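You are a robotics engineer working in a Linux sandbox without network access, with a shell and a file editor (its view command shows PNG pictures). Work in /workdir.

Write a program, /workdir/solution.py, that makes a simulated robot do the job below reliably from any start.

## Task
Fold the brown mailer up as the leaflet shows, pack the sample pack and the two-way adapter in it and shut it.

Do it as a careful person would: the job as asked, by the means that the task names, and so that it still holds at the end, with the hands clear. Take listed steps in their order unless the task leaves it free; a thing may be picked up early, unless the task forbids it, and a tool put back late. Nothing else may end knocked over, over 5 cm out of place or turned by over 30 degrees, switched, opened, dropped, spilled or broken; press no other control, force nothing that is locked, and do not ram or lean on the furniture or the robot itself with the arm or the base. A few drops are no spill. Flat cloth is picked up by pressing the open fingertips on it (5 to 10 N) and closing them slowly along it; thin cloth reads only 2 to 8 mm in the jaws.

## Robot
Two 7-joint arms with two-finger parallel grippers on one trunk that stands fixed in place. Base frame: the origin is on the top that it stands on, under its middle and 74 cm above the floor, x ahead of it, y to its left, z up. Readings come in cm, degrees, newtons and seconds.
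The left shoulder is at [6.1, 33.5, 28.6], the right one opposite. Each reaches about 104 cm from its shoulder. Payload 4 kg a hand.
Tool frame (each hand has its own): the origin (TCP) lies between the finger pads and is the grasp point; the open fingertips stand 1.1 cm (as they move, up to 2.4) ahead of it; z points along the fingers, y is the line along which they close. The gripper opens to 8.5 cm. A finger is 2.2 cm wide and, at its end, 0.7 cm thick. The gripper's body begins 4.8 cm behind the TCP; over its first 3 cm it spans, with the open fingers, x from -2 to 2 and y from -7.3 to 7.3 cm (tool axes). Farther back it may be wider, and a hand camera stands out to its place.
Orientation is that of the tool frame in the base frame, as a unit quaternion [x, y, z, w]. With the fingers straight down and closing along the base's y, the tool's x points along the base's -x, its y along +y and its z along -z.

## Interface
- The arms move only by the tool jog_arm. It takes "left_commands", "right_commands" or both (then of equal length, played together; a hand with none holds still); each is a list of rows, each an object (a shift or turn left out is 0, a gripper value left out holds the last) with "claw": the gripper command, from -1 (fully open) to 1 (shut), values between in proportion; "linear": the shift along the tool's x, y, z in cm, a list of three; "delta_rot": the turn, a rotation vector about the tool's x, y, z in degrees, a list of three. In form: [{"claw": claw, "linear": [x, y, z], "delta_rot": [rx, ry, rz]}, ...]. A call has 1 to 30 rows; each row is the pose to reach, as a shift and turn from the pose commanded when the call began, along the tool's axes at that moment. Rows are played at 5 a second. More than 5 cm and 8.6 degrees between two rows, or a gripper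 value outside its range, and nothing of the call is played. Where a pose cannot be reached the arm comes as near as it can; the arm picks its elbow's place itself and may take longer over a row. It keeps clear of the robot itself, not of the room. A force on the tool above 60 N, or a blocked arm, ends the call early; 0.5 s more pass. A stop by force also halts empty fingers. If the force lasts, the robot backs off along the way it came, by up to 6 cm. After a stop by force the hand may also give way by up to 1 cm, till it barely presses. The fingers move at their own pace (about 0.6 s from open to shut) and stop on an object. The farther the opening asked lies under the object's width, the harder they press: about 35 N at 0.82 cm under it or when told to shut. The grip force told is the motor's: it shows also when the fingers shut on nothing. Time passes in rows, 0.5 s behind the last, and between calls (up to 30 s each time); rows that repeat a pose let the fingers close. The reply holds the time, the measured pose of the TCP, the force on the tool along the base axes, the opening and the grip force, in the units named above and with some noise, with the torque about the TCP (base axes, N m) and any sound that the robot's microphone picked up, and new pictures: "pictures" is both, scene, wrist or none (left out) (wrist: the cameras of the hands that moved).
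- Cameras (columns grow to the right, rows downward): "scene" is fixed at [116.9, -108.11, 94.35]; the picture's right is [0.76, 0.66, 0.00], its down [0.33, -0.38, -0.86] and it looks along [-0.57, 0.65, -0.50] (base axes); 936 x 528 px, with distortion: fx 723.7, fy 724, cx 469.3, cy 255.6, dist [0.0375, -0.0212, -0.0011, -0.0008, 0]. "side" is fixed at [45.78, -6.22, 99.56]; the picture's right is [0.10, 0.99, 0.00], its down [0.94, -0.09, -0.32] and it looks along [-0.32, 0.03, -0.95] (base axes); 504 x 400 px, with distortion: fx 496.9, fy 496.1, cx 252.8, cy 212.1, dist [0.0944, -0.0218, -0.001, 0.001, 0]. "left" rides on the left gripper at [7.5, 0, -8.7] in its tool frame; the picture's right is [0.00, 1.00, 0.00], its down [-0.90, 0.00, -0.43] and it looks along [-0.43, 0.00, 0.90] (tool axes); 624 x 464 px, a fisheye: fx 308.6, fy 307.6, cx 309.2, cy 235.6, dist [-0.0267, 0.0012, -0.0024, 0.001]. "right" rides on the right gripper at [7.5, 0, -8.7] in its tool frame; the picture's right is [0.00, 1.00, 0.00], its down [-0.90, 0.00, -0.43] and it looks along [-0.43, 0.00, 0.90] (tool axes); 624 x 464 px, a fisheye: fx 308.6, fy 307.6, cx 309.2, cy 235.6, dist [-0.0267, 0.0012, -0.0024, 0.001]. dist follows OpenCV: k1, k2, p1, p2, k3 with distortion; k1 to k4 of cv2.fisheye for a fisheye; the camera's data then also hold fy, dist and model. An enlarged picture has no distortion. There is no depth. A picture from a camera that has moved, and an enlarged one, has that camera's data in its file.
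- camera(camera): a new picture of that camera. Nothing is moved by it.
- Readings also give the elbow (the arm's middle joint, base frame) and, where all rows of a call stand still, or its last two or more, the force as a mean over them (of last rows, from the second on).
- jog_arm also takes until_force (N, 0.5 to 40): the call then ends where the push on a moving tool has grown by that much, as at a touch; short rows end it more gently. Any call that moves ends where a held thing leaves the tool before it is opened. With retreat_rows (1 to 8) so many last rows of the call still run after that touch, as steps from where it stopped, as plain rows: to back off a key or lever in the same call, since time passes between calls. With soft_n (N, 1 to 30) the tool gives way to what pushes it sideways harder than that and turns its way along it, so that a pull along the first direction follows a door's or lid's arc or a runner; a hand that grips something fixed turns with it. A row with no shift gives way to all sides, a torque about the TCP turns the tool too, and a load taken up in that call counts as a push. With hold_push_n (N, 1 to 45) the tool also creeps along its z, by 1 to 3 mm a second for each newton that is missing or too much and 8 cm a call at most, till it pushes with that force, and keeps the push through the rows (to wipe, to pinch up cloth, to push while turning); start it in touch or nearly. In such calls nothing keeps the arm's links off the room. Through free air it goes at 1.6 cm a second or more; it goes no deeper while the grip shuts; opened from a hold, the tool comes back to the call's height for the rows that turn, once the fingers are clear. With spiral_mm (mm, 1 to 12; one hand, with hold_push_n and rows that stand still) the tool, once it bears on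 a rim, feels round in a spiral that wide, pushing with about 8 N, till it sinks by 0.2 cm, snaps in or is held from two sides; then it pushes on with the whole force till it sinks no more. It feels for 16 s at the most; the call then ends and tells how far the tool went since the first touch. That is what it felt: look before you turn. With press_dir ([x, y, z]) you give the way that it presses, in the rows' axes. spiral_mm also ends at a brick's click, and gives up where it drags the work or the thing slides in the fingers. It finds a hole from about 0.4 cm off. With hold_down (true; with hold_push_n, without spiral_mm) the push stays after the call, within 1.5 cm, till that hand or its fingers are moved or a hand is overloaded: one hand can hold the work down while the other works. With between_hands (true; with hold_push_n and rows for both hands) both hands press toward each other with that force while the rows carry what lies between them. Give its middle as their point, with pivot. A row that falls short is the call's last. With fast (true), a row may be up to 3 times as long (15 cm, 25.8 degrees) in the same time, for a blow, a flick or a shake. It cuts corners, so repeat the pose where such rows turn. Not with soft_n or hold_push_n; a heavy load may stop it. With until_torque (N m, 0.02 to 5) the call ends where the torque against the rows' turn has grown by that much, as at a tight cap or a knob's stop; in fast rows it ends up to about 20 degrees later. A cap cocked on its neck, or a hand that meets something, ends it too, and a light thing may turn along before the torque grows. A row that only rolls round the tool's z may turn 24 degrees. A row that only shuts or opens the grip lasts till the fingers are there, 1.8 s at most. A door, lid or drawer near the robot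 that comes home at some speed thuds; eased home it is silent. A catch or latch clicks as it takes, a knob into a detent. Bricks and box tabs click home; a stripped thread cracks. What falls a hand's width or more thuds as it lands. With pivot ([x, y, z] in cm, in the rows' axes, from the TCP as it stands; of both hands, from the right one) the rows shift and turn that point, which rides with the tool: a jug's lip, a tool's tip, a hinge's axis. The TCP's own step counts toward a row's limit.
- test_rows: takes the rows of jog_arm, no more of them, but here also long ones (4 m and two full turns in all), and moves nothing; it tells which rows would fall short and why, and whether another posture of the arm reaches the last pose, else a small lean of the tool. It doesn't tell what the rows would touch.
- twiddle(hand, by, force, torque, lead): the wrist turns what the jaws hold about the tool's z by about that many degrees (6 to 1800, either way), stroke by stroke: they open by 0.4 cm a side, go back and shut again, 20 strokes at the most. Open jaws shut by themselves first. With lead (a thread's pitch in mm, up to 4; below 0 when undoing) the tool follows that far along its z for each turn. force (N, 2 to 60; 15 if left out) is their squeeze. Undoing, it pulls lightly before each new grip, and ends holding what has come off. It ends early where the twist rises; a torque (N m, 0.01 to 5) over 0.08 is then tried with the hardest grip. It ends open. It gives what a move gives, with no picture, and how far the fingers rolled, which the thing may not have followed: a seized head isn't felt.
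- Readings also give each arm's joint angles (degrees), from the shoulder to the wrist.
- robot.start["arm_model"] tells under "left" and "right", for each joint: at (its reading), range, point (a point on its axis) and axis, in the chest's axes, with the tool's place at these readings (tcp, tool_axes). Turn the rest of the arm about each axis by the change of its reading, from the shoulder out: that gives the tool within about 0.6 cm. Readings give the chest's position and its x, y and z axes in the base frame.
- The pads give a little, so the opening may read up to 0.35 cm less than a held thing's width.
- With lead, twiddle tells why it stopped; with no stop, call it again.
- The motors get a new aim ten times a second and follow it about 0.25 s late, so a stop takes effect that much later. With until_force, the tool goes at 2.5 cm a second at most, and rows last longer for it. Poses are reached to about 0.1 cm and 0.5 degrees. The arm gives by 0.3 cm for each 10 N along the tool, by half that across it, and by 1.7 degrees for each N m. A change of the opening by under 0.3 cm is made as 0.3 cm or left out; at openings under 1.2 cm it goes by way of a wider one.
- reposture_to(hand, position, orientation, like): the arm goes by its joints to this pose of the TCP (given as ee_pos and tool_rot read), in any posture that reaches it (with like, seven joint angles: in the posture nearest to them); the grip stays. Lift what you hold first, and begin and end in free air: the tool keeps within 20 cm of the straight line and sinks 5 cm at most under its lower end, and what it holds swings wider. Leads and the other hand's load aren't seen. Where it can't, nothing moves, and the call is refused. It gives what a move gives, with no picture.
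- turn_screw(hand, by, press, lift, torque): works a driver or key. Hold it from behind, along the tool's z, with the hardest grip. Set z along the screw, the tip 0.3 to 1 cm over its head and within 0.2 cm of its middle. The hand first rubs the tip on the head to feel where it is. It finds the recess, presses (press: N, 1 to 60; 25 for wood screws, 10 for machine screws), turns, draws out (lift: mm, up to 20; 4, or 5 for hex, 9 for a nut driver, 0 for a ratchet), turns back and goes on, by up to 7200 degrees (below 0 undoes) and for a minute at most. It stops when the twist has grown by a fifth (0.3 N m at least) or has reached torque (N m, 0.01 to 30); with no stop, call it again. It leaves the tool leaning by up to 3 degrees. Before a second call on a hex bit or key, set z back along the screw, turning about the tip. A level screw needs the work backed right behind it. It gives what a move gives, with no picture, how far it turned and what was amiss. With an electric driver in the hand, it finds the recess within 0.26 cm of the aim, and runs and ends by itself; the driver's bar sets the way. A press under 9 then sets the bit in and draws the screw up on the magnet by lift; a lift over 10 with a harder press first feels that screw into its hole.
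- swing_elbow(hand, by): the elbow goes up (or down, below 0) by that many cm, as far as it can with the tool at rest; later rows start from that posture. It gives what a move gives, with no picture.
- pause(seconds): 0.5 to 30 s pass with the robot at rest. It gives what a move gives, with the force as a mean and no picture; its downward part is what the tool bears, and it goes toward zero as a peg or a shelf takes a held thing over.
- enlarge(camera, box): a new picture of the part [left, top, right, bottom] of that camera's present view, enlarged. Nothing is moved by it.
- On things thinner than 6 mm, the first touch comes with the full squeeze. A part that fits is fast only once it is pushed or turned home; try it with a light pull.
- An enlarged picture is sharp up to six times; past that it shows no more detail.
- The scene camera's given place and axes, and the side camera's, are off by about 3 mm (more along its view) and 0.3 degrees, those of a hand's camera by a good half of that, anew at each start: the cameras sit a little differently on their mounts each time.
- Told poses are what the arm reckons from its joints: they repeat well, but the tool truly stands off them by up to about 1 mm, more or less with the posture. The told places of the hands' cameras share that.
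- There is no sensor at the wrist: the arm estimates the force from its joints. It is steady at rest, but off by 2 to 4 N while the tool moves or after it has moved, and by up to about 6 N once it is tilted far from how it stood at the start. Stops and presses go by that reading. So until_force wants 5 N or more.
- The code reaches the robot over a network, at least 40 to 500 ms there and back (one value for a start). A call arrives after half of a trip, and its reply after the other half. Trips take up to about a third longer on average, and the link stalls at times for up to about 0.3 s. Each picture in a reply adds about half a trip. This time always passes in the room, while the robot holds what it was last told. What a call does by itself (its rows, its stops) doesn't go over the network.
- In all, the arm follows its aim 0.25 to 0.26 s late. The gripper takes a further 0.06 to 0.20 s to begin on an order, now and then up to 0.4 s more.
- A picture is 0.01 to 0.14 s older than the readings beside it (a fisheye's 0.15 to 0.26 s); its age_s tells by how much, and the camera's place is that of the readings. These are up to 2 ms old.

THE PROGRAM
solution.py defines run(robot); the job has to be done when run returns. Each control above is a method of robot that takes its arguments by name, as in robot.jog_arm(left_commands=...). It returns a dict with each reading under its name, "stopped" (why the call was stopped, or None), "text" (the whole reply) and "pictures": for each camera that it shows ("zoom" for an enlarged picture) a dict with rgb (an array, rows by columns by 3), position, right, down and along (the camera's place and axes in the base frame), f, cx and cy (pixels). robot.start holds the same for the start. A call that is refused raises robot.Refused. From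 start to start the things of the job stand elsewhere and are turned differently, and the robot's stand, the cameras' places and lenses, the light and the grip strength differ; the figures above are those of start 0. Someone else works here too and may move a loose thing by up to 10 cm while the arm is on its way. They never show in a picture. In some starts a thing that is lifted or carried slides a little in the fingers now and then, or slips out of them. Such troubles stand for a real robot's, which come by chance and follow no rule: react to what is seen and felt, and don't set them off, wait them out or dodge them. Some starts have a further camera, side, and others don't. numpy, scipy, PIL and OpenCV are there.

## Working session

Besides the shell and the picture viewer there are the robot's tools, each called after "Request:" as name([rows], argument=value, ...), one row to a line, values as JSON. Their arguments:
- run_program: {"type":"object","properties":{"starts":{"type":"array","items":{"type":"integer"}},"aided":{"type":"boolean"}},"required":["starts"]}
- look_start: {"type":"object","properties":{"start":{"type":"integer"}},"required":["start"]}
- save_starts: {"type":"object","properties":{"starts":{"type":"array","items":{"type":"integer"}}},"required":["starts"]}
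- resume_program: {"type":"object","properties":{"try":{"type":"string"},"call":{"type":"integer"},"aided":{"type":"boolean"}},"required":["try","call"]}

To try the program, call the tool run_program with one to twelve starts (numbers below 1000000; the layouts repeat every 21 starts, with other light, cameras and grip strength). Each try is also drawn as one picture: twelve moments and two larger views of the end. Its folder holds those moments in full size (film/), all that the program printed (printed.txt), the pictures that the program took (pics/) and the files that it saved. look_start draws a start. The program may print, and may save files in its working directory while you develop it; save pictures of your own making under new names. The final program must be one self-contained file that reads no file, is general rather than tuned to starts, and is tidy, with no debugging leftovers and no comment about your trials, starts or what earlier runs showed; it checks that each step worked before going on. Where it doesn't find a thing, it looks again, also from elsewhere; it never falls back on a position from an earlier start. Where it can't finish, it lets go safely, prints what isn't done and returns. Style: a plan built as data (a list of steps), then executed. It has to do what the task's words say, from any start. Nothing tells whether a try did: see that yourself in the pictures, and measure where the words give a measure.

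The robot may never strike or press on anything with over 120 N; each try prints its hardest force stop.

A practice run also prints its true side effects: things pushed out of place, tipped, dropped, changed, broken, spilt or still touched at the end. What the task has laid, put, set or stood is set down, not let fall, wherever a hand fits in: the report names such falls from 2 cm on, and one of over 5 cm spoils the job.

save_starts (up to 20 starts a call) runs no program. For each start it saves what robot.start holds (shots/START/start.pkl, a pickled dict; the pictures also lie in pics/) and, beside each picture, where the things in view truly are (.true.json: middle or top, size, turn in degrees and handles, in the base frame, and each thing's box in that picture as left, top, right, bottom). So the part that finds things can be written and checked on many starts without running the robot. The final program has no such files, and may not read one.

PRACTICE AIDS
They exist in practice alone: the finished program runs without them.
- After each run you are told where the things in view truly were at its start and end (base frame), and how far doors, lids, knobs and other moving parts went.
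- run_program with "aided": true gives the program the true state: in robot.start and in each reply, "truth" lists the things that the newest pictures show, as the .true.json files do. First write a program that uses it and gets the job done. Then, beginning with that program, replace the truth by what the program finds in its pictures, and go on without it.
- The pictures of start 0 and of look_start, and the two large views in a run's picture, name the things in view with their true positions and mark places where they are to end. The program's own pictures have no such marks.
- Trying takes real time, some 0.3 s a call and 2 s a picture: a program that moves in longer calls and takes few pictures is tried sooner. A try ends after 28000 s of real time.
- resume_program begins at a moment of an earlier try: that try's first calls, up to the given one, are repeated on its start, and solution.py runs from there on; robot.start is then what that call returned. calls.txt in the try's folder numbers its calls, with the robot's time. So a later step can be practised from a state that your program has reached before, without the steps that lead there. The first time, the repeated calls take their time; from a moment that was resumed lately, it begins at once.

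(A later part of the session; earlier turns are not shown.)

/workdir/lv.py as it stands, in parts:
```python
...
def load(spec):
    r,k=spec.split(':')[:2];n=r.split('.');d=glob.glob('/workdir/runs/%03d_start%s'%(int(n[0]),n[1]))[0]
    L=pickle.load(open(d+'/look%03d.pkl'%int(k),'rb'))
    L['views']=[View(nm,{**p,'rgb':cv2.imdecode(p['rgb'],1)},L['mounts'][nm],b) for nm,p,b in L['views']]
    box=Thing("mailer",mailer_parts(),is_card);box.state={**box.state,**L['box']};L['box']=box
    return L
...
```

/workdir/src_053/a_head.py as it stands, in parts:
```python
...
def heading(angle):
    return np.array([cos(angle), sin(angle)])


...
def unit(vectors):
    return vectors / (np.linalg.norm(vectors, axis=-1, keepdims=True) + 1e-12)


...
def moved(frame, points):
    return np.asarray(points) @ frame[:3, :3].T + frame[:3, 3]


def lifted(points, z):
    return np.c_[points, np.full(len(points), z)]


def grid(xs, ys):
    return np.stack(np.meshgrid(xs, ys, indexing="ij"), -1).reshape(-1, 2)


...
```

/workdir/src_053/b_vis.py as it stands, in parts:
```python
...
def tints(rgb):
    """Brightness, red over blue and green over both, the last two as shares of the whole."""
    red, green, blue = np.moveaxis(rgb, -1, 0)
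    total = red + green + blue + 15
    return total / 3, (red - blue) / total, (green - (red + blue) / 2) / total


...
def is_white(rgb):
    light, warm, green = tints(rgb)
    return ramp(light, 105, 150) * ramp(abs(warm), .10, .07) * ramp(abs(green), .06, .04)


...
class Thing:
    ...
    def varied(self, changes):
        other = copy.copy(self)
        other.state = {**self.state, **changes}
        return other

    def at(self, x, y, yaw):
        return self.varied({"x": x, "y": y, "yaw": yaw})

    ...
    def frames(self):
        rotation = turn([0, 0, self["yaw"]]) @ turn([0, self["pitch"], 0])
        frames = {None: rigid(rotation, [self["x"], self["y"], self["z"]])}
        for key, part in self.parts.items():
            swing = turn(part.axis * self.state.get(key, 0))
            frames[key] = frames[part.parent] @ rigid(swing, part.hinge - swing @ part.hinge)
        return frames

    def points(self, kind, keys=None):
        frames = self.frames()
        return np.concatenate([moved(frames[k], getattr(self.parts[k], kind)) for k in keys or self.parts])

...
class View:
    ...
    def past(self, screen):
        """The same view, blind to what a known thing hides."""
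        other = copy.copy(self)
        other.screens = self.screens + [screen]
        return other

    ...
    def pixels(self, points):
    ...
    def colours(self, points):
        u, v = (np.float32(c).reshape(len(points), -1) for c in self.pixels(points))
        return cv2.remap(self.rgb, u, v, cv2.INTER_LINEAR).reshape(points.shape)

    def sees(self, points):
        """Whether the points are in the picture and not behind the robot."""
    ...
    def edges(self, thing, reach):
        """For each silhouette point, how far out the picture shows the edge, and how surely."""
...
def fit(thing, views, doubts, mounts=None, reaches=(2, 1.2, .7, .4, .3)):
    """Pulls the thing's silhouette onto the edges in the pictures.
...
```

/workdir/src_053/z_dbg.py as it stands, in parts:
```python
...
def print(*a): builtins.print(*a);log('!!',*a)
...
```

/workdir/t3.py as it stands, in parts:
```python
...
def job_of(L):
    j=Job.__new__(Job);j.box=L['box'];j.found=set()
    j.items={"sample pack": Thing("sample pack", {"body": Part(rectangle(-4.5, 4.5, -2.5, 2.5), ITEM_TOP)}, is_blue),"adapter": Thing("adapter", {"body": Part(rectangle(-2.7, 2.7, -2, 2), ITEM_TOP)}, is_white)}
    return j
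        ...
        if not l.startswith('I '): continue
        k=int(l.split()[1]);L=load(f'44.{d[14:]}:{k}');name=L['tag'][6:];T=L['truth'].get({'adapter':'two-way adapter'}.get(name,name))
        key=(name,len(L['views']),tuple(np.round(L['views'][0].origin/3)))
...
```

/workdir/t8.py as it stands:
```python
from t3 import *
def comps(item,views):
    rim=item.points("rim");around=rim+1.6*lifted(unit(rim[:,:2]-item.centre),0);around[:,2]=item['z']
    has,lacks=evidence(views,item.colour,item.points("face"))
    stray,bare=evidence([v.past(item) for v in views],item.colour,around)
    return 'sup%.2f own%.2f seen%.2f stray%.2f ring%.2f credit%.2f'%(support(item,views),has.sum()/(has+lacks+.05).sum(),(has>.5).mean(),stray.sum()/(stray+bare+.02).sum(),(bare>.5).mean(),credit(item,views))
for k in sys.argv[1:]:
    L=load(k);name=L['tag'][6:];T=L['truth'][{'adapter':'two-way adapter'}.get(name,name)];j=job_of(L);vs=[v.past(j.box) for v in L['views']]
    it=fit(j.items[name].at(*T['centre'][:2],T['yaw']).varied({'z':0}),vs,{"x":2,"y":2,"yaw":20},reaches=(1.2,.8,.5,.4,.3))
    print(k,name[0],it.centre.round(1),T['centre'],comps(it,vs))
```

View /workdir/pics/a.png

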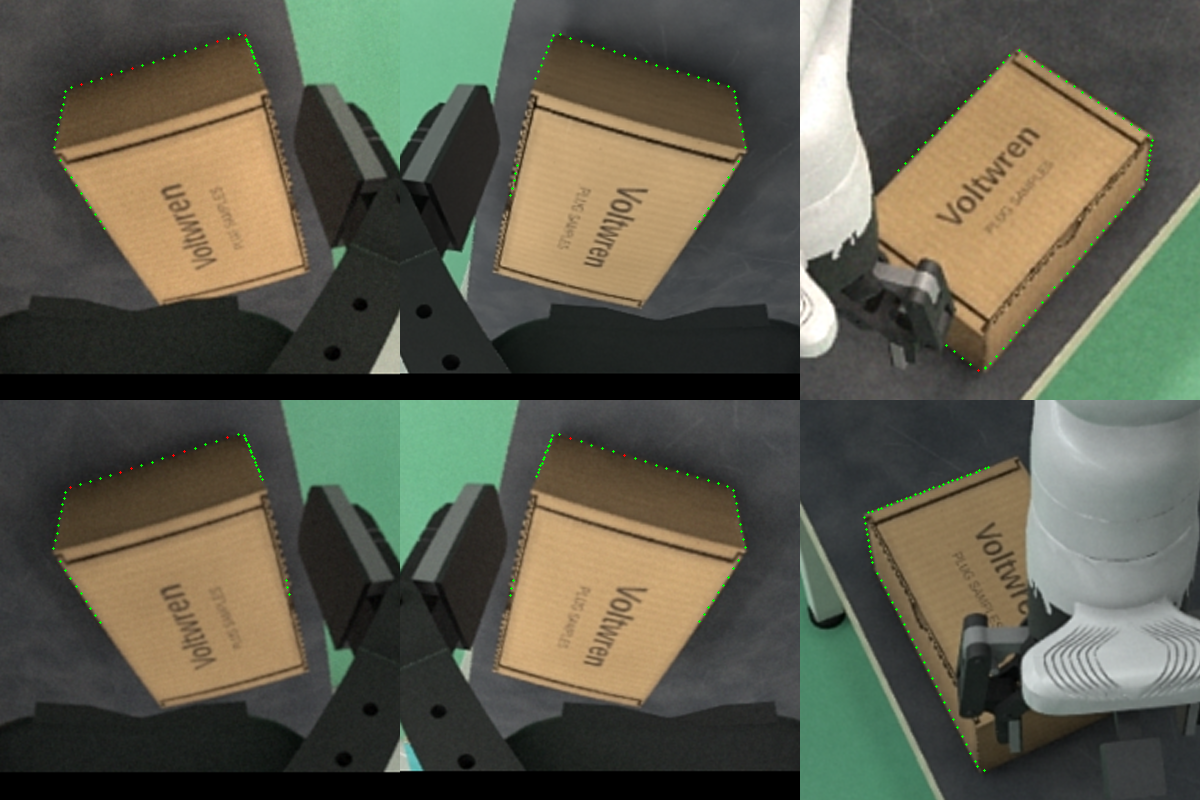

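```bash
cd /workdir && cat src/c_mot.py src/f_pack.py
```

```text
class Eyes:
    """Takes pictures and keeps the corrections of the cameras' places."""

    def __init__(self, robot, arms):
        self.robot, self.arms = robot, arms
        self.cameras = ["left", "right", "scene"] + ["side"] * ("side" in robot.start["pictures"])
        self.mounts = {name: np.zeros(6) for name in self.cameras}

    def views(self, cameras=None):
        return [View(name, self.robot.camera(camera=name)["pictures"][name], self.mounts[name],
                     robot_balls(self.arms.reading, name)) for name in cameras or self.cameras]


# ---------------------------------------------------------------- moving
# A pose is [x, y, z of the fingertips, bearing of the hand's camera, lean toward x, lean toward y, opening].

UPPER_ARM, FOREARM = 42.08, 31.43
EASY_POSTURE = [0, 15, 0, 90, 0, 75, 0]


def pose(x, y, z, facing=0., lean=(0., 0.), opening=0.):
    return np.array([x, y, z, facing, *lean, opening], float)


def tool_axes(p):
    return turn([-p[5], p[4], 0]) @ turn([0, 0, p[3]]) @ np.diag([1., -1, -1])


def finger_reach(opening):
    """How far the fingertips stand ahead of the TCP."""
    return np.sqrt(32.5 - (max(opening, 0) / 2 - .6) ** 2) - 3.27


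def frame_of(p):
    axes = tool_axes(p)
    return rigid(axes, p[:3] - finger_reach(p[6]) * axes[:, 2])


def pose_of(frame, like):
    """The pose with this tool frame, with the opening and the winding of the pose `like`."""
    top = -frame[:3, 2]
    lean = unit(top[:2]) * np.degrees(np.arctan2(np.hypot(*top[:2]), top[2]))
    facing = bearing(turn([lean[1], -lean[0], 0]) @ frame[:3, 0])
    tip = frame[:3, 3] - finger_reach(like[6]) * top
    return pose(*tip, like[3] + wrap(facing - like[3]), lean, like[6])


def shifted(p, shift):
    return np.r_[p[:3] + shift, p[3:]]


def raised(p, height):
    return shifted(p, [0, 0, height])


def withdrawn(p, distance):
    return shifted(p, -distance * tool_axes(p)[:, 2])


def opened(p, opening):
    return np.r_[p[:6], opening]


def swung(p, point, rotvec):
    rotation = turn(rotvec)
    return pose_of(rigid(rotation, point - rotation @ point) @ frame_of(p), p)


def by_corner(p):
    """Raises a leaning hand so that the fingertips' lowest corner is at the pose's height."""
    axes = tool_axes(p)
    return raised(p, 1.1 * abs(axes[2, 0]) + (.75 + p[6] / 2) * abs(axes[2, 1]))


def wrist(p):
    lean = np.hypot(*p[4:6])
    return p[:3] + (30.95 + finger_reach(p[6])) * np.r_[unit(p[4:6]) * sin(lean), cos(lean)]


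def elbow(hand, p):
    """Where the elbow is when it points upward."""
    way = wrist(p) - shoulder(hand)
    span, way = np.linalg.norm(way), unit(way)
    along = (UPPER_ARM ** 2 - FOREARM ** 2 + span ** 2) / (2 * span)
    return shoulder(hand) + along * way + np.sqrt(max(UPPER_ARM ** 2 - along ** 2, 0)) * unit([0, 0, 1] - way[2] * way)


def cramp(hand, p):
    """How much nearer to its shoulder the wrist would be than the elbow allows."""
    return 25.3 - np.linalg.norm(wrist(p) - shoulder(hand))


def winding(hand, p):
    """About how far the last joint is turned from its middle."""
    return p[3] - bearing(wrist(p) - shoulder(hand))


def eased(hand, p, way=None):
    """Leans the hand that way, or else away from its shoulder, until the arm is not cramped."""
    p, way = p.copy(), unit((p[:3] - shoulder(hand))[:2]) if way is None else way
    while cramp(hand, p) > 0 and np.hypot(*p[4:6]) < 70:
        p[4:6] += .5 * way
    return p


class Arms:
    """Moves the hands along lists of poses."""

    def __init__(self, robot):
        self.robot, self.reading, self.aim, self.clicks = robot, robot.start, {}, 0
        for hand, name in HAND_NAME.items():
            outward = bearing(self.reading[name + "_ee_pos"] - shoulder(hand))
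            self.aim[hand] = pose(0, 0, 0, outward - hand * self.reading[name + "_joint angles"][6],
                                  opening=min(self.width(hand), 8.5))
        self.settle(HANDS)

    def width(self, hand):
        return self.reading[HAND_NAME[hand] + "_width"]

    def force(self, hand):
        return np.array(self.reading[HAND_NAME[hand] + "_contact_force"])

    def measured(self, hand):
        return pose_of(tool_frame(self.reading, hand), self.aim[hand])

    def settle(self, hands):
        self.aim.update({hand: self.measured(hand) for hand in hands})

    def rows(self, paths, step):
        """Cuts the paths into rows short enough for the arms, played together."""
        paths = {hand: path if isinstance(path, list) else [path] for hand, path in paths.items()}
        rows, last = [], self.aim
        for i in range(max(map(len, paths.values()))):
            goal = {hand: path[min(i, len(path) - 1)] for hand, path in paths.items()}
            changes = [goal[hand] - last[hand] for hand in paths]
            count = int(np.ceil(max(
                max((np.linalg.norm(d[:3]) + .042 * np.hypot(*d[4:6]) + .3 * abs(d[6])) / step,
                    (abs(d[3]) + np.hypot(*d[4:6])) / 8.3, 1) for d in changes)))
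            rows += [{hand: last[hand] + d * (k + 1) / count for hand, d in zip(paths, changes)}
                     for k in range(count)]
            last = goal
        return rows

    def commands(self, rows):
        commands = {}
        for hand in rows[0]:
            undo, rotvec, listed = np.linalg.inv(frame_of(self.aim[hand])), np.zeros(3), []
            for row in rows:
                step = undo @ frame_of(row[hand])
                short = np.degrees(Rotation.from_matrix(step[:3, :3]).as_rotvec())
                rotvec = min(short, short - 360 * unit(short), key=lambda way: np.linalg.norm(way - rotvec))
                listed.append({"linear": step[:3, 3].tolist(), "delta_rot": rotvec.tolist(),
                               "claw": float(np.clip(1 - row[hand][6] / 4.25, -1, 1))})
            commands[HAND_NAME[hand] + "_commands"] = listed
        return commands

    def move(self, paths, step=4.5, dwell=0, holding=False, slack=.9, **options):
        """Plays the paths, past rows that fall short by less than `slack`.

        Returns False where a touch that was asked for ended them.
        """
        rows = self.rows(paths, step)
        rows += rows[-1:] * dwell
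        for _ in range(25):
            count = 30 if all(abs(row[h] - self.aim[h])[3:6].sum() < 170 for row in rows[:30] for h in row) else 19
            batch, rows = rows[:count], rows[count:]
            self.reading = self.robot.jog_arm(**self.commands(batch), **options)
            self.aim.update(batch[-1])
            stopped, text = self.reading["stopped"], self.reading["text"]
            short = re.search(r"out of reach.*?row (\d+).*?short by ([\d.]+) cm", text)
            self.clicks += text.count("click")
            if stopped or short or "hold_push_n" in options:
                self.settle(paths)
            if stopped and "as was asked" in text:
                return False
            if short:
                require(float(short[2]) < slack, "an arm fell short")
                rows = batch[int(short[1]):] + rows
            elif stopped:
                require("left the tool" in text and not holding, str(stopped))
                rows = batch[int(re.search(r"stopped in row (\d+)", text)[1]):] + rows or batch[-1:]
            if not rows:
                return True
            if stopped or short:
                rows = self.rows({hand: [row[hand] for row in rows] for hand in paths}, max(step, 1.5 * slack))
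        raise Failed("an arm does not get on")

    def uncramped(self, paths, step):
        rows = self.rows(paths, step)
        return {hand: [eased(hand, row[hand]) for row in rows] for hand in paths}

    def travel(self, paths, step=4.4, **options):
        """Moves through free air, leaning away from the shoulder where the way passes near it."""
        self.move(self.uncramped(paths, step), slack=2.5, **options)
        self.settle(paths)

    def reaches(self, hand, path):
        """Whether the arm can follow the path from where it is."""
        rows = self.rows(self.uncramped({hand: path}, 6), 12)
        rows = rows[::-1 - len(rows) // 30][::-1]
        try:
            return "fall short" not in self.robot.test_rows(**self.commands(rows))["text"]
        except self.robot.Refused:
            return False

    def press(self, hand, force, path=None, rows=3):
        """Presses straight down, along the path if there is one, and keeps pressing until the hand is moved."""
        down = tool_axes(self.aim[hand]).T @ [0, 0, -1]
        self.move({hand: path or self.aim[hand]}, step=1.2, dwell=rows,
                  hold_push_n=force, hold_down=True, press_dir=down.tolist())

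    def rise(self, hand, height):
        self.move({hand: raised(self.aim[hand], height)})
        self.settle([hand])

    def lift_elbow(self, hand):
        self.reading = self.robot.swing_elbow(hand=HAND_NAME[hand], by=25)

    def is_tangled(self, hand):
        """Whether the arm's elbow is bent over backward or turned far from pointing up."""
        joints = self.reading[HAND_NAME[hand] + "_joint angles"]
        return joints[1] < 0 or abs(joints[2]) > 55

    def reposture(self, hand):
        tool = frame_of(self.aim[hand])
        self.reading = self.robot.reposture_to(
            hand=HAND_NAME[hand], position=tool[:3, 3].tolist(), like=EASY_POSTURE,
            orientation=Rotation.from_matrix(tool[:3, :3]).as_quat().tolist())
        self.settle([hand])

    def wait(self, seconds):
        self.reading = self.robot.pause(seconds=seconds)



# ---------------------------------------------------------------- finding a way round the mailer

CARRY_HEIGHT = 9
POSTS = np.concatenate([chain([(0, 0, 2), (0, 0, 10)], 4.5), chain([(0, 0, 10), (0, 0, 60)], 2.2)]
                       + [chain([shoulder(hand) * [1, 1, 0], shoulder(hand)], 4) for hand in HANDS])


def standing_card(job):
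    """Points on what stands up of the mailer, and on a slope like the leaflet's if that is ahead."""
    points = job.box.points("face")
    slope = [((job.backdrop or 200) + .7 * z, y, z) for y, z in grid(np.arange(-60, 61, 2), np.arange(0, 28, 2))]
    return cKDTree(np.r_[points[points[:, 2] > 1], slope])


def leeway(card, hand, p):
    """What a pose has to spare.

    That is to the card, the robot's posts, the table and the room behind the robot, in reach and at the last two joints.
    """
    tool, joints = frame_of(p), [shoulder(hand), elbow(hand, p), wrist(p)]
    balls = hand_balls(tool, p[6])
    load = chain([p[:3] + tool[:3, 0] * [k, k, 0] + [0, 0, 1.3] for k in (-3, 3)], 1.7)
    whole = np.r_[balls, load, chain(joints, 4.5)]
    bend = np.degrees(np.arccos(np.clip(unit(joints[2] - joints[1]) @ tool[:3, 2], -1, 1)))
    span = np.linalg.norm(joints[2] - joints[0])
    return np.array([(card.query(whole[:, :3])[0] - whole[:, 3]).min(),
                     (cdist(balls[:, :3], POSTS[:, :3]) - balls[:, 3:] - POSTS[:, 3]).min(),
                     moved(tool, (7.5, 0, -10.5))[2] - 4, (balls @ [1, 0, .35, -1]).min() + 11,
                     min(span - 25.29, 72 - span), 118 - bend, 162 - abs(winding(hand, p))])


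def route(job, hand, start, goal):
    """The shortest way for a hand, straight or by one turning point or over the lid, if there is any."""
    card = standing_card(job)
    ends = [leeway(card, hand, eased(hand, p)) for p in (start, goal)]
    needed = np.min(ends + [[1.4, 2.5, 0, 0, 0, 0, 0]], 0) - .1

    def level(p, z):
        return raised(p, max(z - p[2], 0))

    def length(a, b):
        return np.linalg.norm((b - a)[:3]) + .15 * abs(b - a)[3:6].sum()

    def is_free(a, b):
        poses = np.linspace(a, b, 2 + int(length(a, b) / 2.5))
        return all((leeway(card, hand, eased(hand, p)) > needed).all() for p in poses)

    first, last = level(start, CARRY_HEIGHT), level(goal, CARRY_HEIGHT)
    ways = [[], [level(start, 28), level(goal, 28)]]
    ways += [[np.r_[x, y, CARRY_HEIGHT + 1, like[3:]]] for like in (start, goal)
             for x, y in grid([16, 23, 30, 37, 43], np.arange(-48, 49, 8))]
    ways = [[first, *way, last] for way in ways]
    for way in sorted(ways, key=lambda way: sum(map(length, way, way[1:])) + 20 * (way[-2][0] > job.edge - 3)):
        if all(map(is_free, way, way[1:])):
            return way + [goal]
    return None


def follow(job, hand, goal, **options):
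    path = route(job, hand, job.arms.aim[hand], goal)
    require(path, "there is no way round the mailer")
    job.arms.travel({hand: path}, **options)


def retire(job, hands=HANDS):
    """Takes the hands back to their lookouts, the lower one first."""
    for hand in sorted(hands, key=lambda h: job.arms.aim[h][2]):
        path = not job.holds[hand] and route(job, hand, job.arms.aim[hand], hover(job, hand))
        if path:
            job.arms.travel({hand: path})
        else:
            clear(job, hand)


def untangle(job):
    """Takes each free arm that has wound itself up out into free air, and back with its elbow up."""
    arms = job.arms
    for hand in HANDS:
        if not job.holds[hand] and arms.is_tangled(hand):
            before = arms.aim[hand]
            arms.lift_elbow(hand)
            arms.travel({hand: [raised(before, max(20 - before[2], 0)), pose(38, 36 * hand, 22, opening=8.5)]})
            arms.reposture(hand)
            arms.travel({hand: hover(job, hand)})


# ---------------------------------------------------------------- packing

Grasp = namedtuple("Grasp", "hand facing lean")
PACKING_LEANS = (12, 20, 6, 28, 0, 34, 40)
ALL_LEANS = (12, 0, 20, -12, 28, -20, 34, -30, 40, -40, -50)


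def width_of(item):
    return np.ptp(item.parts["body"].corners[:, 1])


def on_item(item, grasp, height=0.):
    """The open hand across an item, leaning along its length."""
    facing = grasp.facing + wrap(2 * (item["yaw"] - grasp.facing)) / 2
    p = by_corner(pose(*item.centre, item["z"] + .35, facing, grasp.lean * heading(facing), width_of(item) + 2.4))
    return raised(p, height)


def in_box(job, item):
    """The item's outline in the mailer's frame."""
    return moved(np.linalg.inv(job.box.frames()[None]), item.points("rim"))


def is_packed(job, item):
    x, y, _ = in_box(job, item).T
    return abs(x).max() < 8.7 and abs(y).max() < 6.2


def is_beside(job, hand, item):
    return (item["y"] - job.box["y"]) * hand > 0


def possible_grasps(job, item, leans):
    """The grasps that suit the arms: first with the nearer arm, last leaning toward the room behind the robot."""
    card, options = standing_card(job), []
    for hand, flip, (rank, lean) in product(HANDS, (0, 180), enumerate(leans)):
        grasp = Grasp(hand, item["yaw"] + flip, lean)
        twist = winding(hand, on_item(item, grasp))
        grasp = grasp._replace(facing=grasp.facing + wrap(twist) - twist)
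        poses = [on_item(item, grasp, height) for height in (0, 4, CARRY_HEIGHT)]
        if min(leeway(card, hand, p).min() for p in poses) > 0:
            order = wrist(poses[0])[0] < -3, not is_beside(job, hand, item), rank + abs(grasp.facing) / 100
            options.append((order, grasp))
    return [grasp for _, grasp in sorted(options)]


def choose_grasp(job, item, leans, destinations):
    """A grasp on the item and one of its `destinations` that an arm can reach, if there are any."""
    arms, card = job.arms, standing_card(job)
    for grasp in possible_grasps(job, item, leans):
        hand, above = grasp.hand, on_item(item, grasp, CARRY_HEIGHT)
        aside = hover(job, -hand) if is_beside(job, hand, item) else pose(42, -45 * hand, 42, -40 * hand, (-20, 0), 8)
        if np.linalg.norm((arms.aim[-hand] - aside)[:3]) > 3:
            arms.travel({-hand: aside})
        there = route(job, hand, arms.aim[hand], above)
        if there and arms.reaches(hand, there + [on_item(item, grasp)]):
            for goal in [p for p in destinations(grasp) if leeway(card, hand, p).min() > 0][:3]:
                on = route(job, hand, opened(above, goal[6]), goal)
                if on and arms.reaches(hand, there + on):
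                    return grasp, goal
    retire(job)
    return None


def look_for(job, name):
    """Looks for an item where it last lay, then all over the table, then from other places."""
    def search_views():
        views = job.eyes.views()
        return name in job.found and job.sight(name, views, job.items[name].centre) or job.sight(name, views)

    item = search_views()
    if not item:
        for x, y, facing in ((32, 32, 0), (job.box["x"] + 3, 13, 20), (21, 50, 90), (20, 13, -60), (36, 44, 90)):
            job.arms.travel({h: [raised(job.arms.aim[h], max(28 - job.arms.aim[h][2], 0)),
                                 pose(x, y * h, 28, facing * h, opening=8)] for h in HANDS})
            item = search_views()
            if item:
                break
        retire(job)
    return item


def look_closely(job, hand, name):
    """Checks with the hand's camera that the item lies where it was seen."""
    place = job.items[name].centre
    item = job.sight(name, job.eyes.views((HAND_NAME[hand], "scene")), place)
    require(item and np.linalg.norm(item.centre - place) < 1.5, f"the {name} has moved")
    return item


def pick(job, name, grasp):
    """Picks an item up. Returns its frame in the tool's."""
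    arms, hand = job.arms, grasp.hand
    follow(job, hand, on_item(job.items[name], grasp, CARRY_HEIGHT))
    arms.travel({hand: on_item(look_closely(job, hand, name), grasp, 4)})
    item = look_closely(job, hand, name)
    require(arms.move({hand: on_item(item, grasp)}, step=.5, until_force=10), f"a finger has landed on the {name}")
    job.holds[hand] = name
    arms.move({hand: opened(arms.aim[hand], width_of(item) - .9)}, step=.5, dwell=2)
    check_pinch(job, hand, width_of(item) - .2)
    in_hand = np.linalg.inv(tool_frame(arms.reading, hand)) @ item.frames()[None]
    arms.move({hand: raised(arms.aim[hand], 2)}, step=1, holding=True)
    return in_hand


def held(job, name, hand, in_hand):
    """Looks how the item sits in the hand now. Returns its outline in the tool's frame."""
    check_pinch(job, hand, width_of(job.items[name]) - .2)
    views = [view.past(job.box) for view in job.eyes.views()]
    tool = tool_frame(job.arms.reading, hand)
    frame = tool @ in_hand
    yaw, pitch, _ = Rotation.from_matrix(frame[:3, :3]).as_euler("ZYX", degrees=True)
    guess = job.items[name].varied({**dict(zip("xyz", frame[:3, 3])), "yaw": yaw, "pitch": pitch})
    doubts = {"x": .7, "y": .7, "z": .5, "yaw": 2, "pitch": 10}
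    seen = [fit(guess.at(*(guess.centre + slide * heading(yaw)), yaw), views, doubts, reaches=(1, .7, .4, .3))
            for slide in (0, -1.5, 1.5)]
    item = max([guess] + seen, key=lambda one: support(one, views))
    return moved(np.linalg.inv(tool), item.points("rim"))


def set_down(job, hand, p, outline, ground, tolerance):
    """Sets the held outline down at the pose's place, on ground that may be `tolerance` higher than told."""
    arms, name = job.arms, job.holds[hand]
    points = moved(frame_of(p), outline)
    job.items[name] = job.items[name].at(*p[:2], p[3])
    p = shifted(p, np.r_[p[:2] - points[:, :2].mean(0), ground + .05 - points[:, 2].min()])
    arms.move({hand: raised(p, max(arms.aim[hand][2] - p[2], 2))}, step=1, holding=True)
    if arms.move({hand: raised(p, 2.5)}, step=.5, holding=True, until_force=10):
        arms.move({hand: p}, step=.4, holding=True, until_force=10)
    require(arms.measured(hand)[2] - p[2] < tolerance, "something is in the way")
    arms.move({hand: opened(arms.aim[hand], width_of(job.items[name]) + .7)}, dwell=2)
    job.holds[hand] = None
    arms.travel({hand: [withdrawn(arms.aim[hand], 3), raised(withdrawn(arms.aim[hand], 3), 7)]}, step=2)


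def put_down(job, hand):
    """Lowers what the hand may still hold until it rests on something, and lets go."""
    arms, width = job.arms, width_of(job.items[job.holds[hand]])
    if abs(arms.width(hand) - width) < .6:
        arms.travel({hand: raised(arms.aim[hand], .6 - arms.aim[hand][2])}, step=.5, until_force=8)
    let_go(job, hand, width + 1)


def free_spots(job, name, room_at):
    """Bare places on the table that are handy for packing and where `room_at` tells enough room, the best first."""
    others = [job.items[other].centre for other in job.found - {name}] + [shoulder(hand)[:2] for hand in HANDS]
    handy, views = np.array([min(job.edge - 7, 29), 34]), job.overview + job.views
    spots, found = grid(np.arange(job.edge - 6, 15, -2), np.r_[-48:-21:2, 22:49:2]), []
    cost = np.linalg.norm(abs(spots) - handy, axis=1) + .2 * np.linalg.norm(spots - job.items[name].centre, axis=1)
    for spot in spots[np.argsort(cost)]:
        if cdist([spot], others).min() > 13 and room_at(spot) > 6 and all(np.linalg.norm(spot - s) > 5 for s in found):
            patch = lifted(spot + grid(np.arange(-4, 5), np.arange(-5, 6)), 0)
            table, other = evidence(views, is_table, patch)
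            if (other > 2 * (table + evidence(views, is_card, patch)[0])).mean() < .12:
                found.append(spot)
    return found[:4]


def carry_aside(job, name, room_at):
    """Takes an item to a free spot. Returns whether there was a way to."""
    item, spots = job.items[name], free_spots(job, name, room_at)

    def destinations(grasp):
        poses = [pose(*spot, CARRY_HEIGHT, facing, grasp.lean * heading(facing), width_of(item) - .9)
                 for spot in spots for facing in (0, grasp.facing)]
        return [p for p in poses if max(cramp(grasp.hand, raised(p, -z)) for z in (0, 4, 8)) < -1.5]

    choice = spots and choose_grasp(job, item, ALL_LEANS, destinations)
    if choice:
        grasp, goal = choice
        in_hand = pick(job, name, grasp)
        follow(job, grasp.hand, goal, step=3, holding=True)
        set_down(job, grasp.hand, goal, held(job, name, grasp.hand, in_hand), 0, .9)
        retire(job)
    return bool(choice)


def push_out(job, name, room_at):
    """Pushes an item that no arm can grasp away from the robot. Returns whether there was a way to."""
    arms, item, card = job.arms, job.items[name], standing_card(job)
    hand = LEFT if is_beside(job, LEFT, item) else RIGHT
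    base = shoulder(hand)[None, :2]
    goals = [goal for goal in grid([17, 21, 25], hand * np.arange(17, 48, 2))
             if goal[0] < job.edge - 6 and cdist([goal], base) > 16 and np.linalg.norm(goal - item.centre) > 5]
    for goal in sorted(goals, key=lambda goal: np.linalg.norm(goal - item.centre)):
        line, way = np.linspace(item.centre, goal, 8), unit(goal - item.centre)
        if min(map(room_at, line[4:])) < 4.5 or cdist(line[1:], base).min() < 8.5:
            continue
        rear = ((item.points("rim")[:, :2] - item.centre) @ way).min()
        line = np.linspace(item.centre + (rear - 3.5) * way, goal + (rear - 1) * way, 8)
        for facing in bearing(line[3] - base[0]) + np.array([0, -30, 30, -60, 60]):
            path = [by_corner(eased(hand, pose(*xy, .4, facing, opening=1.5))) for xy in line]
            above = eased(hand, raised(path[0], 4))
            there = min(leeway(card, hand, p).min() for p in path) > 0 and route(job, hand, arms.aim[hand], above)
            if there and arms.reaches(hand, there + path):
                arms.travel({hand: there})
                require(arms.move({hand: path[0]}, step=.5, until_force=10), f"a finger has landed on the {name}")
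                arms.move({hand: path}, step=.6, until_force=15)
                job.items[name] = item.at(*goal, item["yaw"])
                arms.travel({hand: [shifted(arms.aim[hand], np.r_[-way, z]) for z in (0, 5)]})
                retire(job)
                return True
    return False


def move_aside(job, name, room_at):
    """Moves an item to where `room_at` tells enough room, by way of a place where it can be grasped if need be."""
    card = job.box.points("face")[:, :2]

    def room(spot):
        return min(room_at(spot[None]), cdist([spot], card).min())

    if not carry_aside(job, name, room):
        require(push_out(job, name, room), f"the {name} is out of reach")
        require(look_for(job, name), f"the {name} is not in sight")
        carry_aside(job, name, room)


def make_room(job, name, rearmost):
    """Lays an item aside if it is in the way of the folding, or behind `rearmost`, where the lid would shield it."""
    def is_amiss():
        job.look()
        item = look_for(job, name)
        return item and (item["x"] < rearmost or room_for_work(job, item.points("rim"), work_route(job, job.found)) < .8)

    if is_amiss():
        places = work_route(job, job.found - {name})
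        move_aside(job, name, lambda spot: room_for_work(job, spot, places))
        require(not is_amiss(), f"the {name} is still in the way")


def pack(job, name):
    """Lays an item in its half of the box, tipping the hand so that the knuckles clear the side wall."""
    job.look()
    item = look_for(job, name)
    require(item, f"the {name} is not in sight")
    if is_packed(job, item):
        return
    inside = [job.items[other] for other in job.found - {name} if is_packed(job, job.items[other])]
    side = -np.sign(in_box(job, inside[0])[:, 0].mean()) if inside else np.sign(in_box(job, item)[:, 0].mean())

    def over_half(grasp, tilt=0.):
        return at(job.box, side, 5.5 - width_of(item) / 2, .3, CARRY_HEIGHT + 1, 0, -tilt,
                  -np.clip(grasp.lean, 12, 28), width_of(item) - .9)

    choice = choose_grasp(job, item, PACKING_LEANS, lambda grasp: [over_half(grasp)])
    if not choice:
        move_aside(job, name, lambda spot: abs(spot[0, 1] - job.box["y"]) - 17)
        raise Failed(f"the {name} could not be packed from where it lay")
    grasp, goal = choice
    in_hand = pick(job, name, grasp)
    follow(job, grasp.hand, goal, step=3, holding=True)
    job.look()
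    outline = held(job, name, grasp.hand, in_hand)
    set_down(job, grasp.hand, over_half(grasp, 9), outline, FLOOR_TOP, .9 + ITEM_TOP * len(inside))
    job.arms.travel({grasp.hand: at(job.box, grasp.hand, 0, -1.5, 14, 0, 0, -3, 8)})
    item = job.sight(name, job.eyes.views([HAND_NAME[grasp.hand]]), job.box.centre, least=.4)
    retire(job)
    require(item and is_packed(job, item), f"the {name} is not in the box")
```

```bash
cd /workdir && python3 t8.py 53.117:2 53.117:13 53.117:14 53.117:15 53.117:16 53.117:17 53.117:18 53.117:27 53.117:28 53.117:75; python3 lv.py 53.117:14:t 53.117:15:t 53.117:16:t 53.117:17:t 53.117:27:s 53.117:28:s
```

```text
53.117:2 a [ 19.7 -29.7] [19.3, -28.5, 1.0] sup0.19 own0.17 seen0.40 stray0.00 ring1.00 credit0.00
53.117:13 a [ 20.1 -28.7] [19.3, -28.5, 1.0] sup0.23 own0.43 seen0.87 stray0.02 ring1.00 credit0.04
53.117:14 a [ 20.1 -28.8] [19.3, -28.5, 1.0] sup0.37 own0.66 seen1.00 stray0.00 ring1.00 credit0.45
53.117:15 a [ 20.2 -28.6] [19.3, -28.5, 1.0] sup0.40 own0.66 seen1.00 stray0.00 ring1.00 credit0.46
53.117:16 a [ 19.9 -29.1] [19.3, -28.5, 1.0] sup0.23 own0.49 seen1.00 stray0.01 ring1.00 credit0.12
53.117:17 a [ 20.1 -28.6] [19.3, -28.5, 1.0] sup0.27 own0.48 seen1.00 stray0.00 ring1.00 credit0.12
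53.117:18 a [ 19.4 -27.9] [19.3, -28.5, 1.0] sup0.16 own0.00 seen0.00 stray0.00 ring1.00 credit0.00
53.117:27 s [23.1 41.4] [23.1, 41.3, 1.0] sup0.64 own0.71 seen0.34 stray0.04 ring0.50 credit0.44
53.117:28 s [23.1 41.4] [23.1, 41.3, 1.0] sup0.64 own0.71 seen0.34 stray0.04 ring0.50 credit0.44
53.117:75 a [ 20.1 -28.6] [19.3, -28.4, 1.0] sup0.33 own0.48 seen1.00 stray0.00 ring1.00 credit0.14
```

View /workdir/pics/a.png

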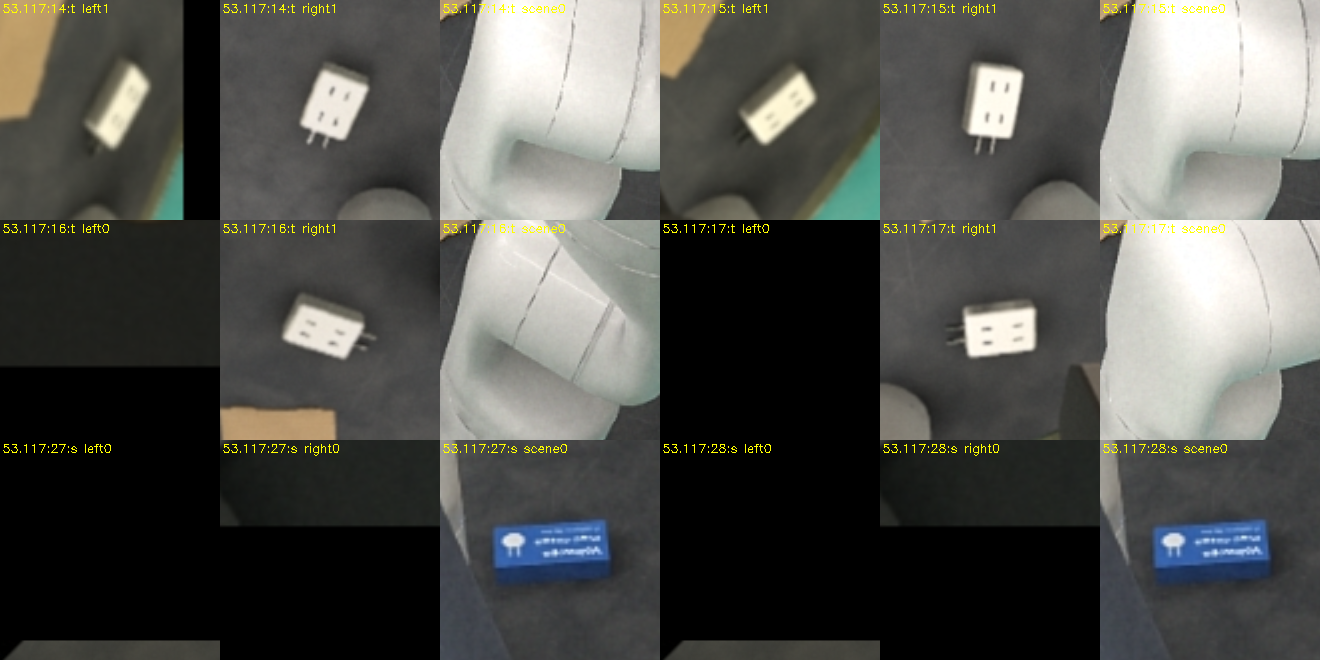

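```bash
cd /workdir && cat > t11.py <<'EOF'
from t3 import *
rows=[]
for k in sys.argv[1:]:
    L=load(k);T=L['truth']['two-way adapter'];j=job_of(L);vs=[v.past(j.box) for v in L['views']]
    print(k,{a:T[a] for a in T if a in('size','centre','yaw')})
    it=fit(j.items['adapter'].at(*(np.array(T['centre'][:2])-.9*heading(T['yaw'])),T['yaw']).varied({'z':0}),vs,{"x":2,"y":2,"yaw":20},reaches=(1.2,.8,.5,.4,.3))
    for v in vs:
        p=it.points('face')
        if v.sees(p).mean()<.5: continue
        c=v.colours(p);print('  ',v.name,np.median(c,0).round(),np.round([np.median(t) for t in tints(c)],3),is_white(c).round(1))
        cc=np.r_[it.centre,1];u,w=v.pixels(cc[None]);u,w=u[0],w[0];r=6*v.picture['f']/np.linalg.norm(cc-v.origin);S=130
        im=cv2.warpAffine(v.picture['rgb'],np.float32([[S/r,0,S-u*S/r],[0,S/r,S-w*S/r]]),(2*S,2*S),flags=cv2.INTER_CUBIC)
        idx,pts,nrm,off,sure=v.edges(it,.4);U,W=v.pixels(pts)
        for x,y,o,su in zip(U,W,off,sure): cv2.circle(im,(int(S+(x-u)*S/r),int(S+(y-w)*S/r)),2,(0,255,0) if su>.4 and abs(o)<.3 else (255,0,0),-1)
        for x,y in zip(*v.pixels(p)): cv2.circle(im,(int(S+(x-u)*S/r),int(S+(y-w)*S/r)),2,(0,0,255),-1)
        rows.append(im)
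cv2.imwrite('/workdir/pics/a.png',np.hstack(rows[:5])[...,::-1])
EOF
python3 t11.py 53.117:14 53.117:16 53.117:17
```

```text
53.117:14 {'centre': [19.3, -28.5, 1.0], 'size': [7.2, 4.0, 1.9], 'yaw': 157.0}
   left [244. 237. 207.] [2.34286e+02 5.40000e-02 1.70000e-02] [1. 1. 1. 1. 1. 1. 1. 1. 1. 1. 1. 1. 1. 1. 1.]
   right [240. 234. 224.] [2.37853e+02 2.20000e-02 3.00000e-03] [1. 1. 1. 1. 1. 1. 1. 1. 1. 1. 1. 1. 1. 1. 1.]
   side [83. 81. 74.] [8.4447e+01 3.3000e-02 1.0000e-02] [0. 0. 0. 0. 0. 0. 0. 0. 0. 0. 0. 0. 0. 0. 0.]
53.117:16 {'centre': [19.3, -28.5, 1.0], 'size': [7.2, 4.0, 1.9], 'yaw': 157.0}
   right [236. 230. 219.] [2.3325e+02 2.4000e-02 3.0000e-03] [1. 1. 1. 1. 1. 1. 1. 1. 1. 1. 1. 1. 1. 1. 1.]
   side [85. 83. 77.] [8.6476e+01 3.2000e-02 8.0000e-03] [0. 0. 0. 0. 0. 0. 0. 0. 0. 0. 0. 0. 0. 0. 0.]
53.117:17 {'centre': [19.3, -28.5, 1.0], 'size': [7.2, 4.0, 1.9], 'yaw': 157.0}
   right [254. 248. 234.] [2.50624e+02 2.60000e-02 5.00000e-03] [1.  1.  1.  1.  1.  1.  1.  1.  1.  1.  1.  0.9 1.  1.  1. ]
   side [82. 80. 73.] [8.343e+01 3.600e-02 1.100e-02] [0. 0. 0. 0. 0. 0. 0. 0. 0. 0. 0. 0. 0. 0. 0.]
```

View /workdir/pics/a.png

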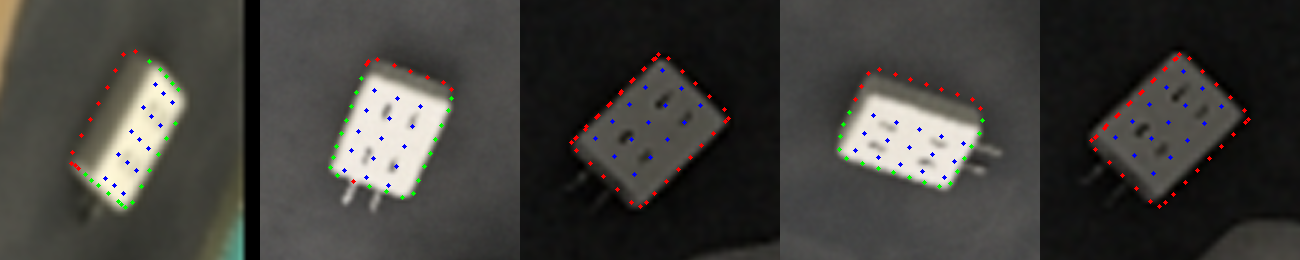

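```bash
cd /workdir && cat > t12.py <<'EOF'
from t3 import *
import collections
for d in sorted(glob.glob('runs/044*')+glob.glob('runs/049*')+glob.glob('runs/053*')+glob.glob('runs/046*')):
    r,s=d[5:8],d[14:]
    st=collections.defaultdict(lambda:collections.defaultdict(list))
    files=sorted(glob.glob(d+'/look*.pkl'))
    for f in files[::3]:
        L=load(f'{int(r)}.{s}:{int(f[-7:-4])}');T=L['truth'].get('two-way adapter');j=job_of(L)
        tab=lifted(grid(np.arange(6,28,1.5),np.arange(-48,49,1.5)),0)
        for v in L['views']:
            v=v.past(j.box);p=tab[v.sees(tab)]
            if len(p)>30: st[v.name]['t'].append(np.median(v.colours(p).mean(1)))
            if T and T['centre'][2]<1.2:
                it=j.items['adapter'].at(*(np.array(T['centre'][:2])-.9*heading(T['yaw'])),T['yaw'])
                p=it.points('face')
                if v.sees(p).all():
                    top=np.median(v.colours(p).mean(1));st[v.name]['top'].append(top)
                    F=it.frames()[None]
                    for n,q in (((0,1,0),(0,2,.95)),((0,-1,0),(0,-2,.95)),((-1,0,0),(-2.7,0,.95))):
                        q=moved(F,[q]);c=unit(v.origin-q[0])@(F[:3,:3]@n)
                        if c>.45 and v.name in('left','right'): st[v.name]['side'].append(v.colours(q).mean()/top)
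    rg=lambda a,k=1:'%d-%d'%(k*np.percentile(a,5),k*np.percentile(a,95)) if len(a) else '-'
    print(r,s,*[f"{n[:2]}:{rg(v['t'])}/{rg(v['top'])}"+(f"/{rg(v['side'],100)}%" if v['side'] else '') for n,v in st.items()])
EOF
python3 t12.py
```

```text
044 1 le:58-120/209-233/65-70% ri:77-101/250-253/38-71% sc:54-60/205-217
044 13 le:68-89/210-245/69-77% ri:79-174/254-254/59-86% sc:57-144/220-246
044 14 le:66-133/206-228/62-74% ri:62-137/212-212/78-78% sc:50-129/187-216
044 15 le:68-108/208-239/53-70% ri:64-147/225-228/48-70% sc:57-65/180-194
044 17 le:70-145/220-254/99-99% ri:73-163/229-244 sc:67-75/239-249
044 18 le:78-156/244-253/64-67% ri:71-95/- sc:75-87/-
044 19 le:58-125/212-240/49-49% ri:65-81/248-248/50-50% sc:71-77/254-254
044 2 le:64-138/241-250/53-53% ri:61-74/249-251/54-55% sc:54-62/223-231
044 3 le:68-151/220-254/63-73% ri:72-148/243-245/68-74% sc:60-73/230-245
044 6 le:79-171/226-254/55-55% ri:76-138/211-238/70-78% sc:71-110/249-253
046 107 le:64-130/227-253/62-62% ri:63-79/198-198/48-48% sc:58-64/224-234 si:57-124/236-238
046 111 le:74-167/226-254/70-70% ri:76-135/- sc:69-89/196-202 si:63-133/247-247
046 119 le:71-94/233-254/61-67% ri:71-156/219-252/69-69% sc:66-138/247-252 si:45-106/178-196
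046 120 le:69-82/220-253/70-71% ri:61-130/193-209/50-65% sc:61-76/226-228 si:65-125/182-210
046 122 le:63-119/226-253/66-66% ri:60-119/246-253 sc:48-59/187-201 si:56-124/215-234
046 123 le:72-155/234-251/51-79% ri:73-98/253-253/50-50% sc:75-82/246-247 si:73-112/245-253
049 127 le:66-128/215-241/62-72% ri:61-125/237-240/46-72% sc:58-113/- si:57-124/225-232
049 130 le:65-122/241-243 ri:74-88/- sc:59-70/240-243 si:58-70/235-237
049 132 le:66-136/215-241 ri:74-114/176-194/59-72% sc:56-63/176-189 si:79-128/-
049 139 le:62-124/215-246/44-65% ri:58-110/245-245/44-66% sc:55-104/- si:49-112/182-204
049 141 le:73-96/242-254/50-78% ri:67-121/225-225/49-70% sc:54-62/222-228 si:56-121/180-198
049 144 le:43-85/160-175/37-59% ri:49-100/- sc:53-72/178-212 si:62-72/212-230
053 117 le:67-107/207-242/36-42% ri:75-140/214-253/41-47% sc:69-141/- si:17-28/76-81
053 126 le:79-118/199-254/51-83% ri:72-159/229-249/53-58% sc:61-70/227-235 si:64-145/254-254
053 131 le:68-143/224-253/69-69% ri:75-93/254-254/48-80% sc:70-78/248-253 si:67-86/248-254
053 133 le:63-81/229-254 ri:54-111/229-229/37-62% sc:66-73/236-247 si:54-111/241-241
053 134 le:59-113/212-242 ri:68-132/240-240/48-48% sc:47-57/171-199 si:47-108/169-194
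053 153 le:71-138/220-252/54-54% ri:68-118/- sc:64-83/200-208 si:74-92/254-254
```

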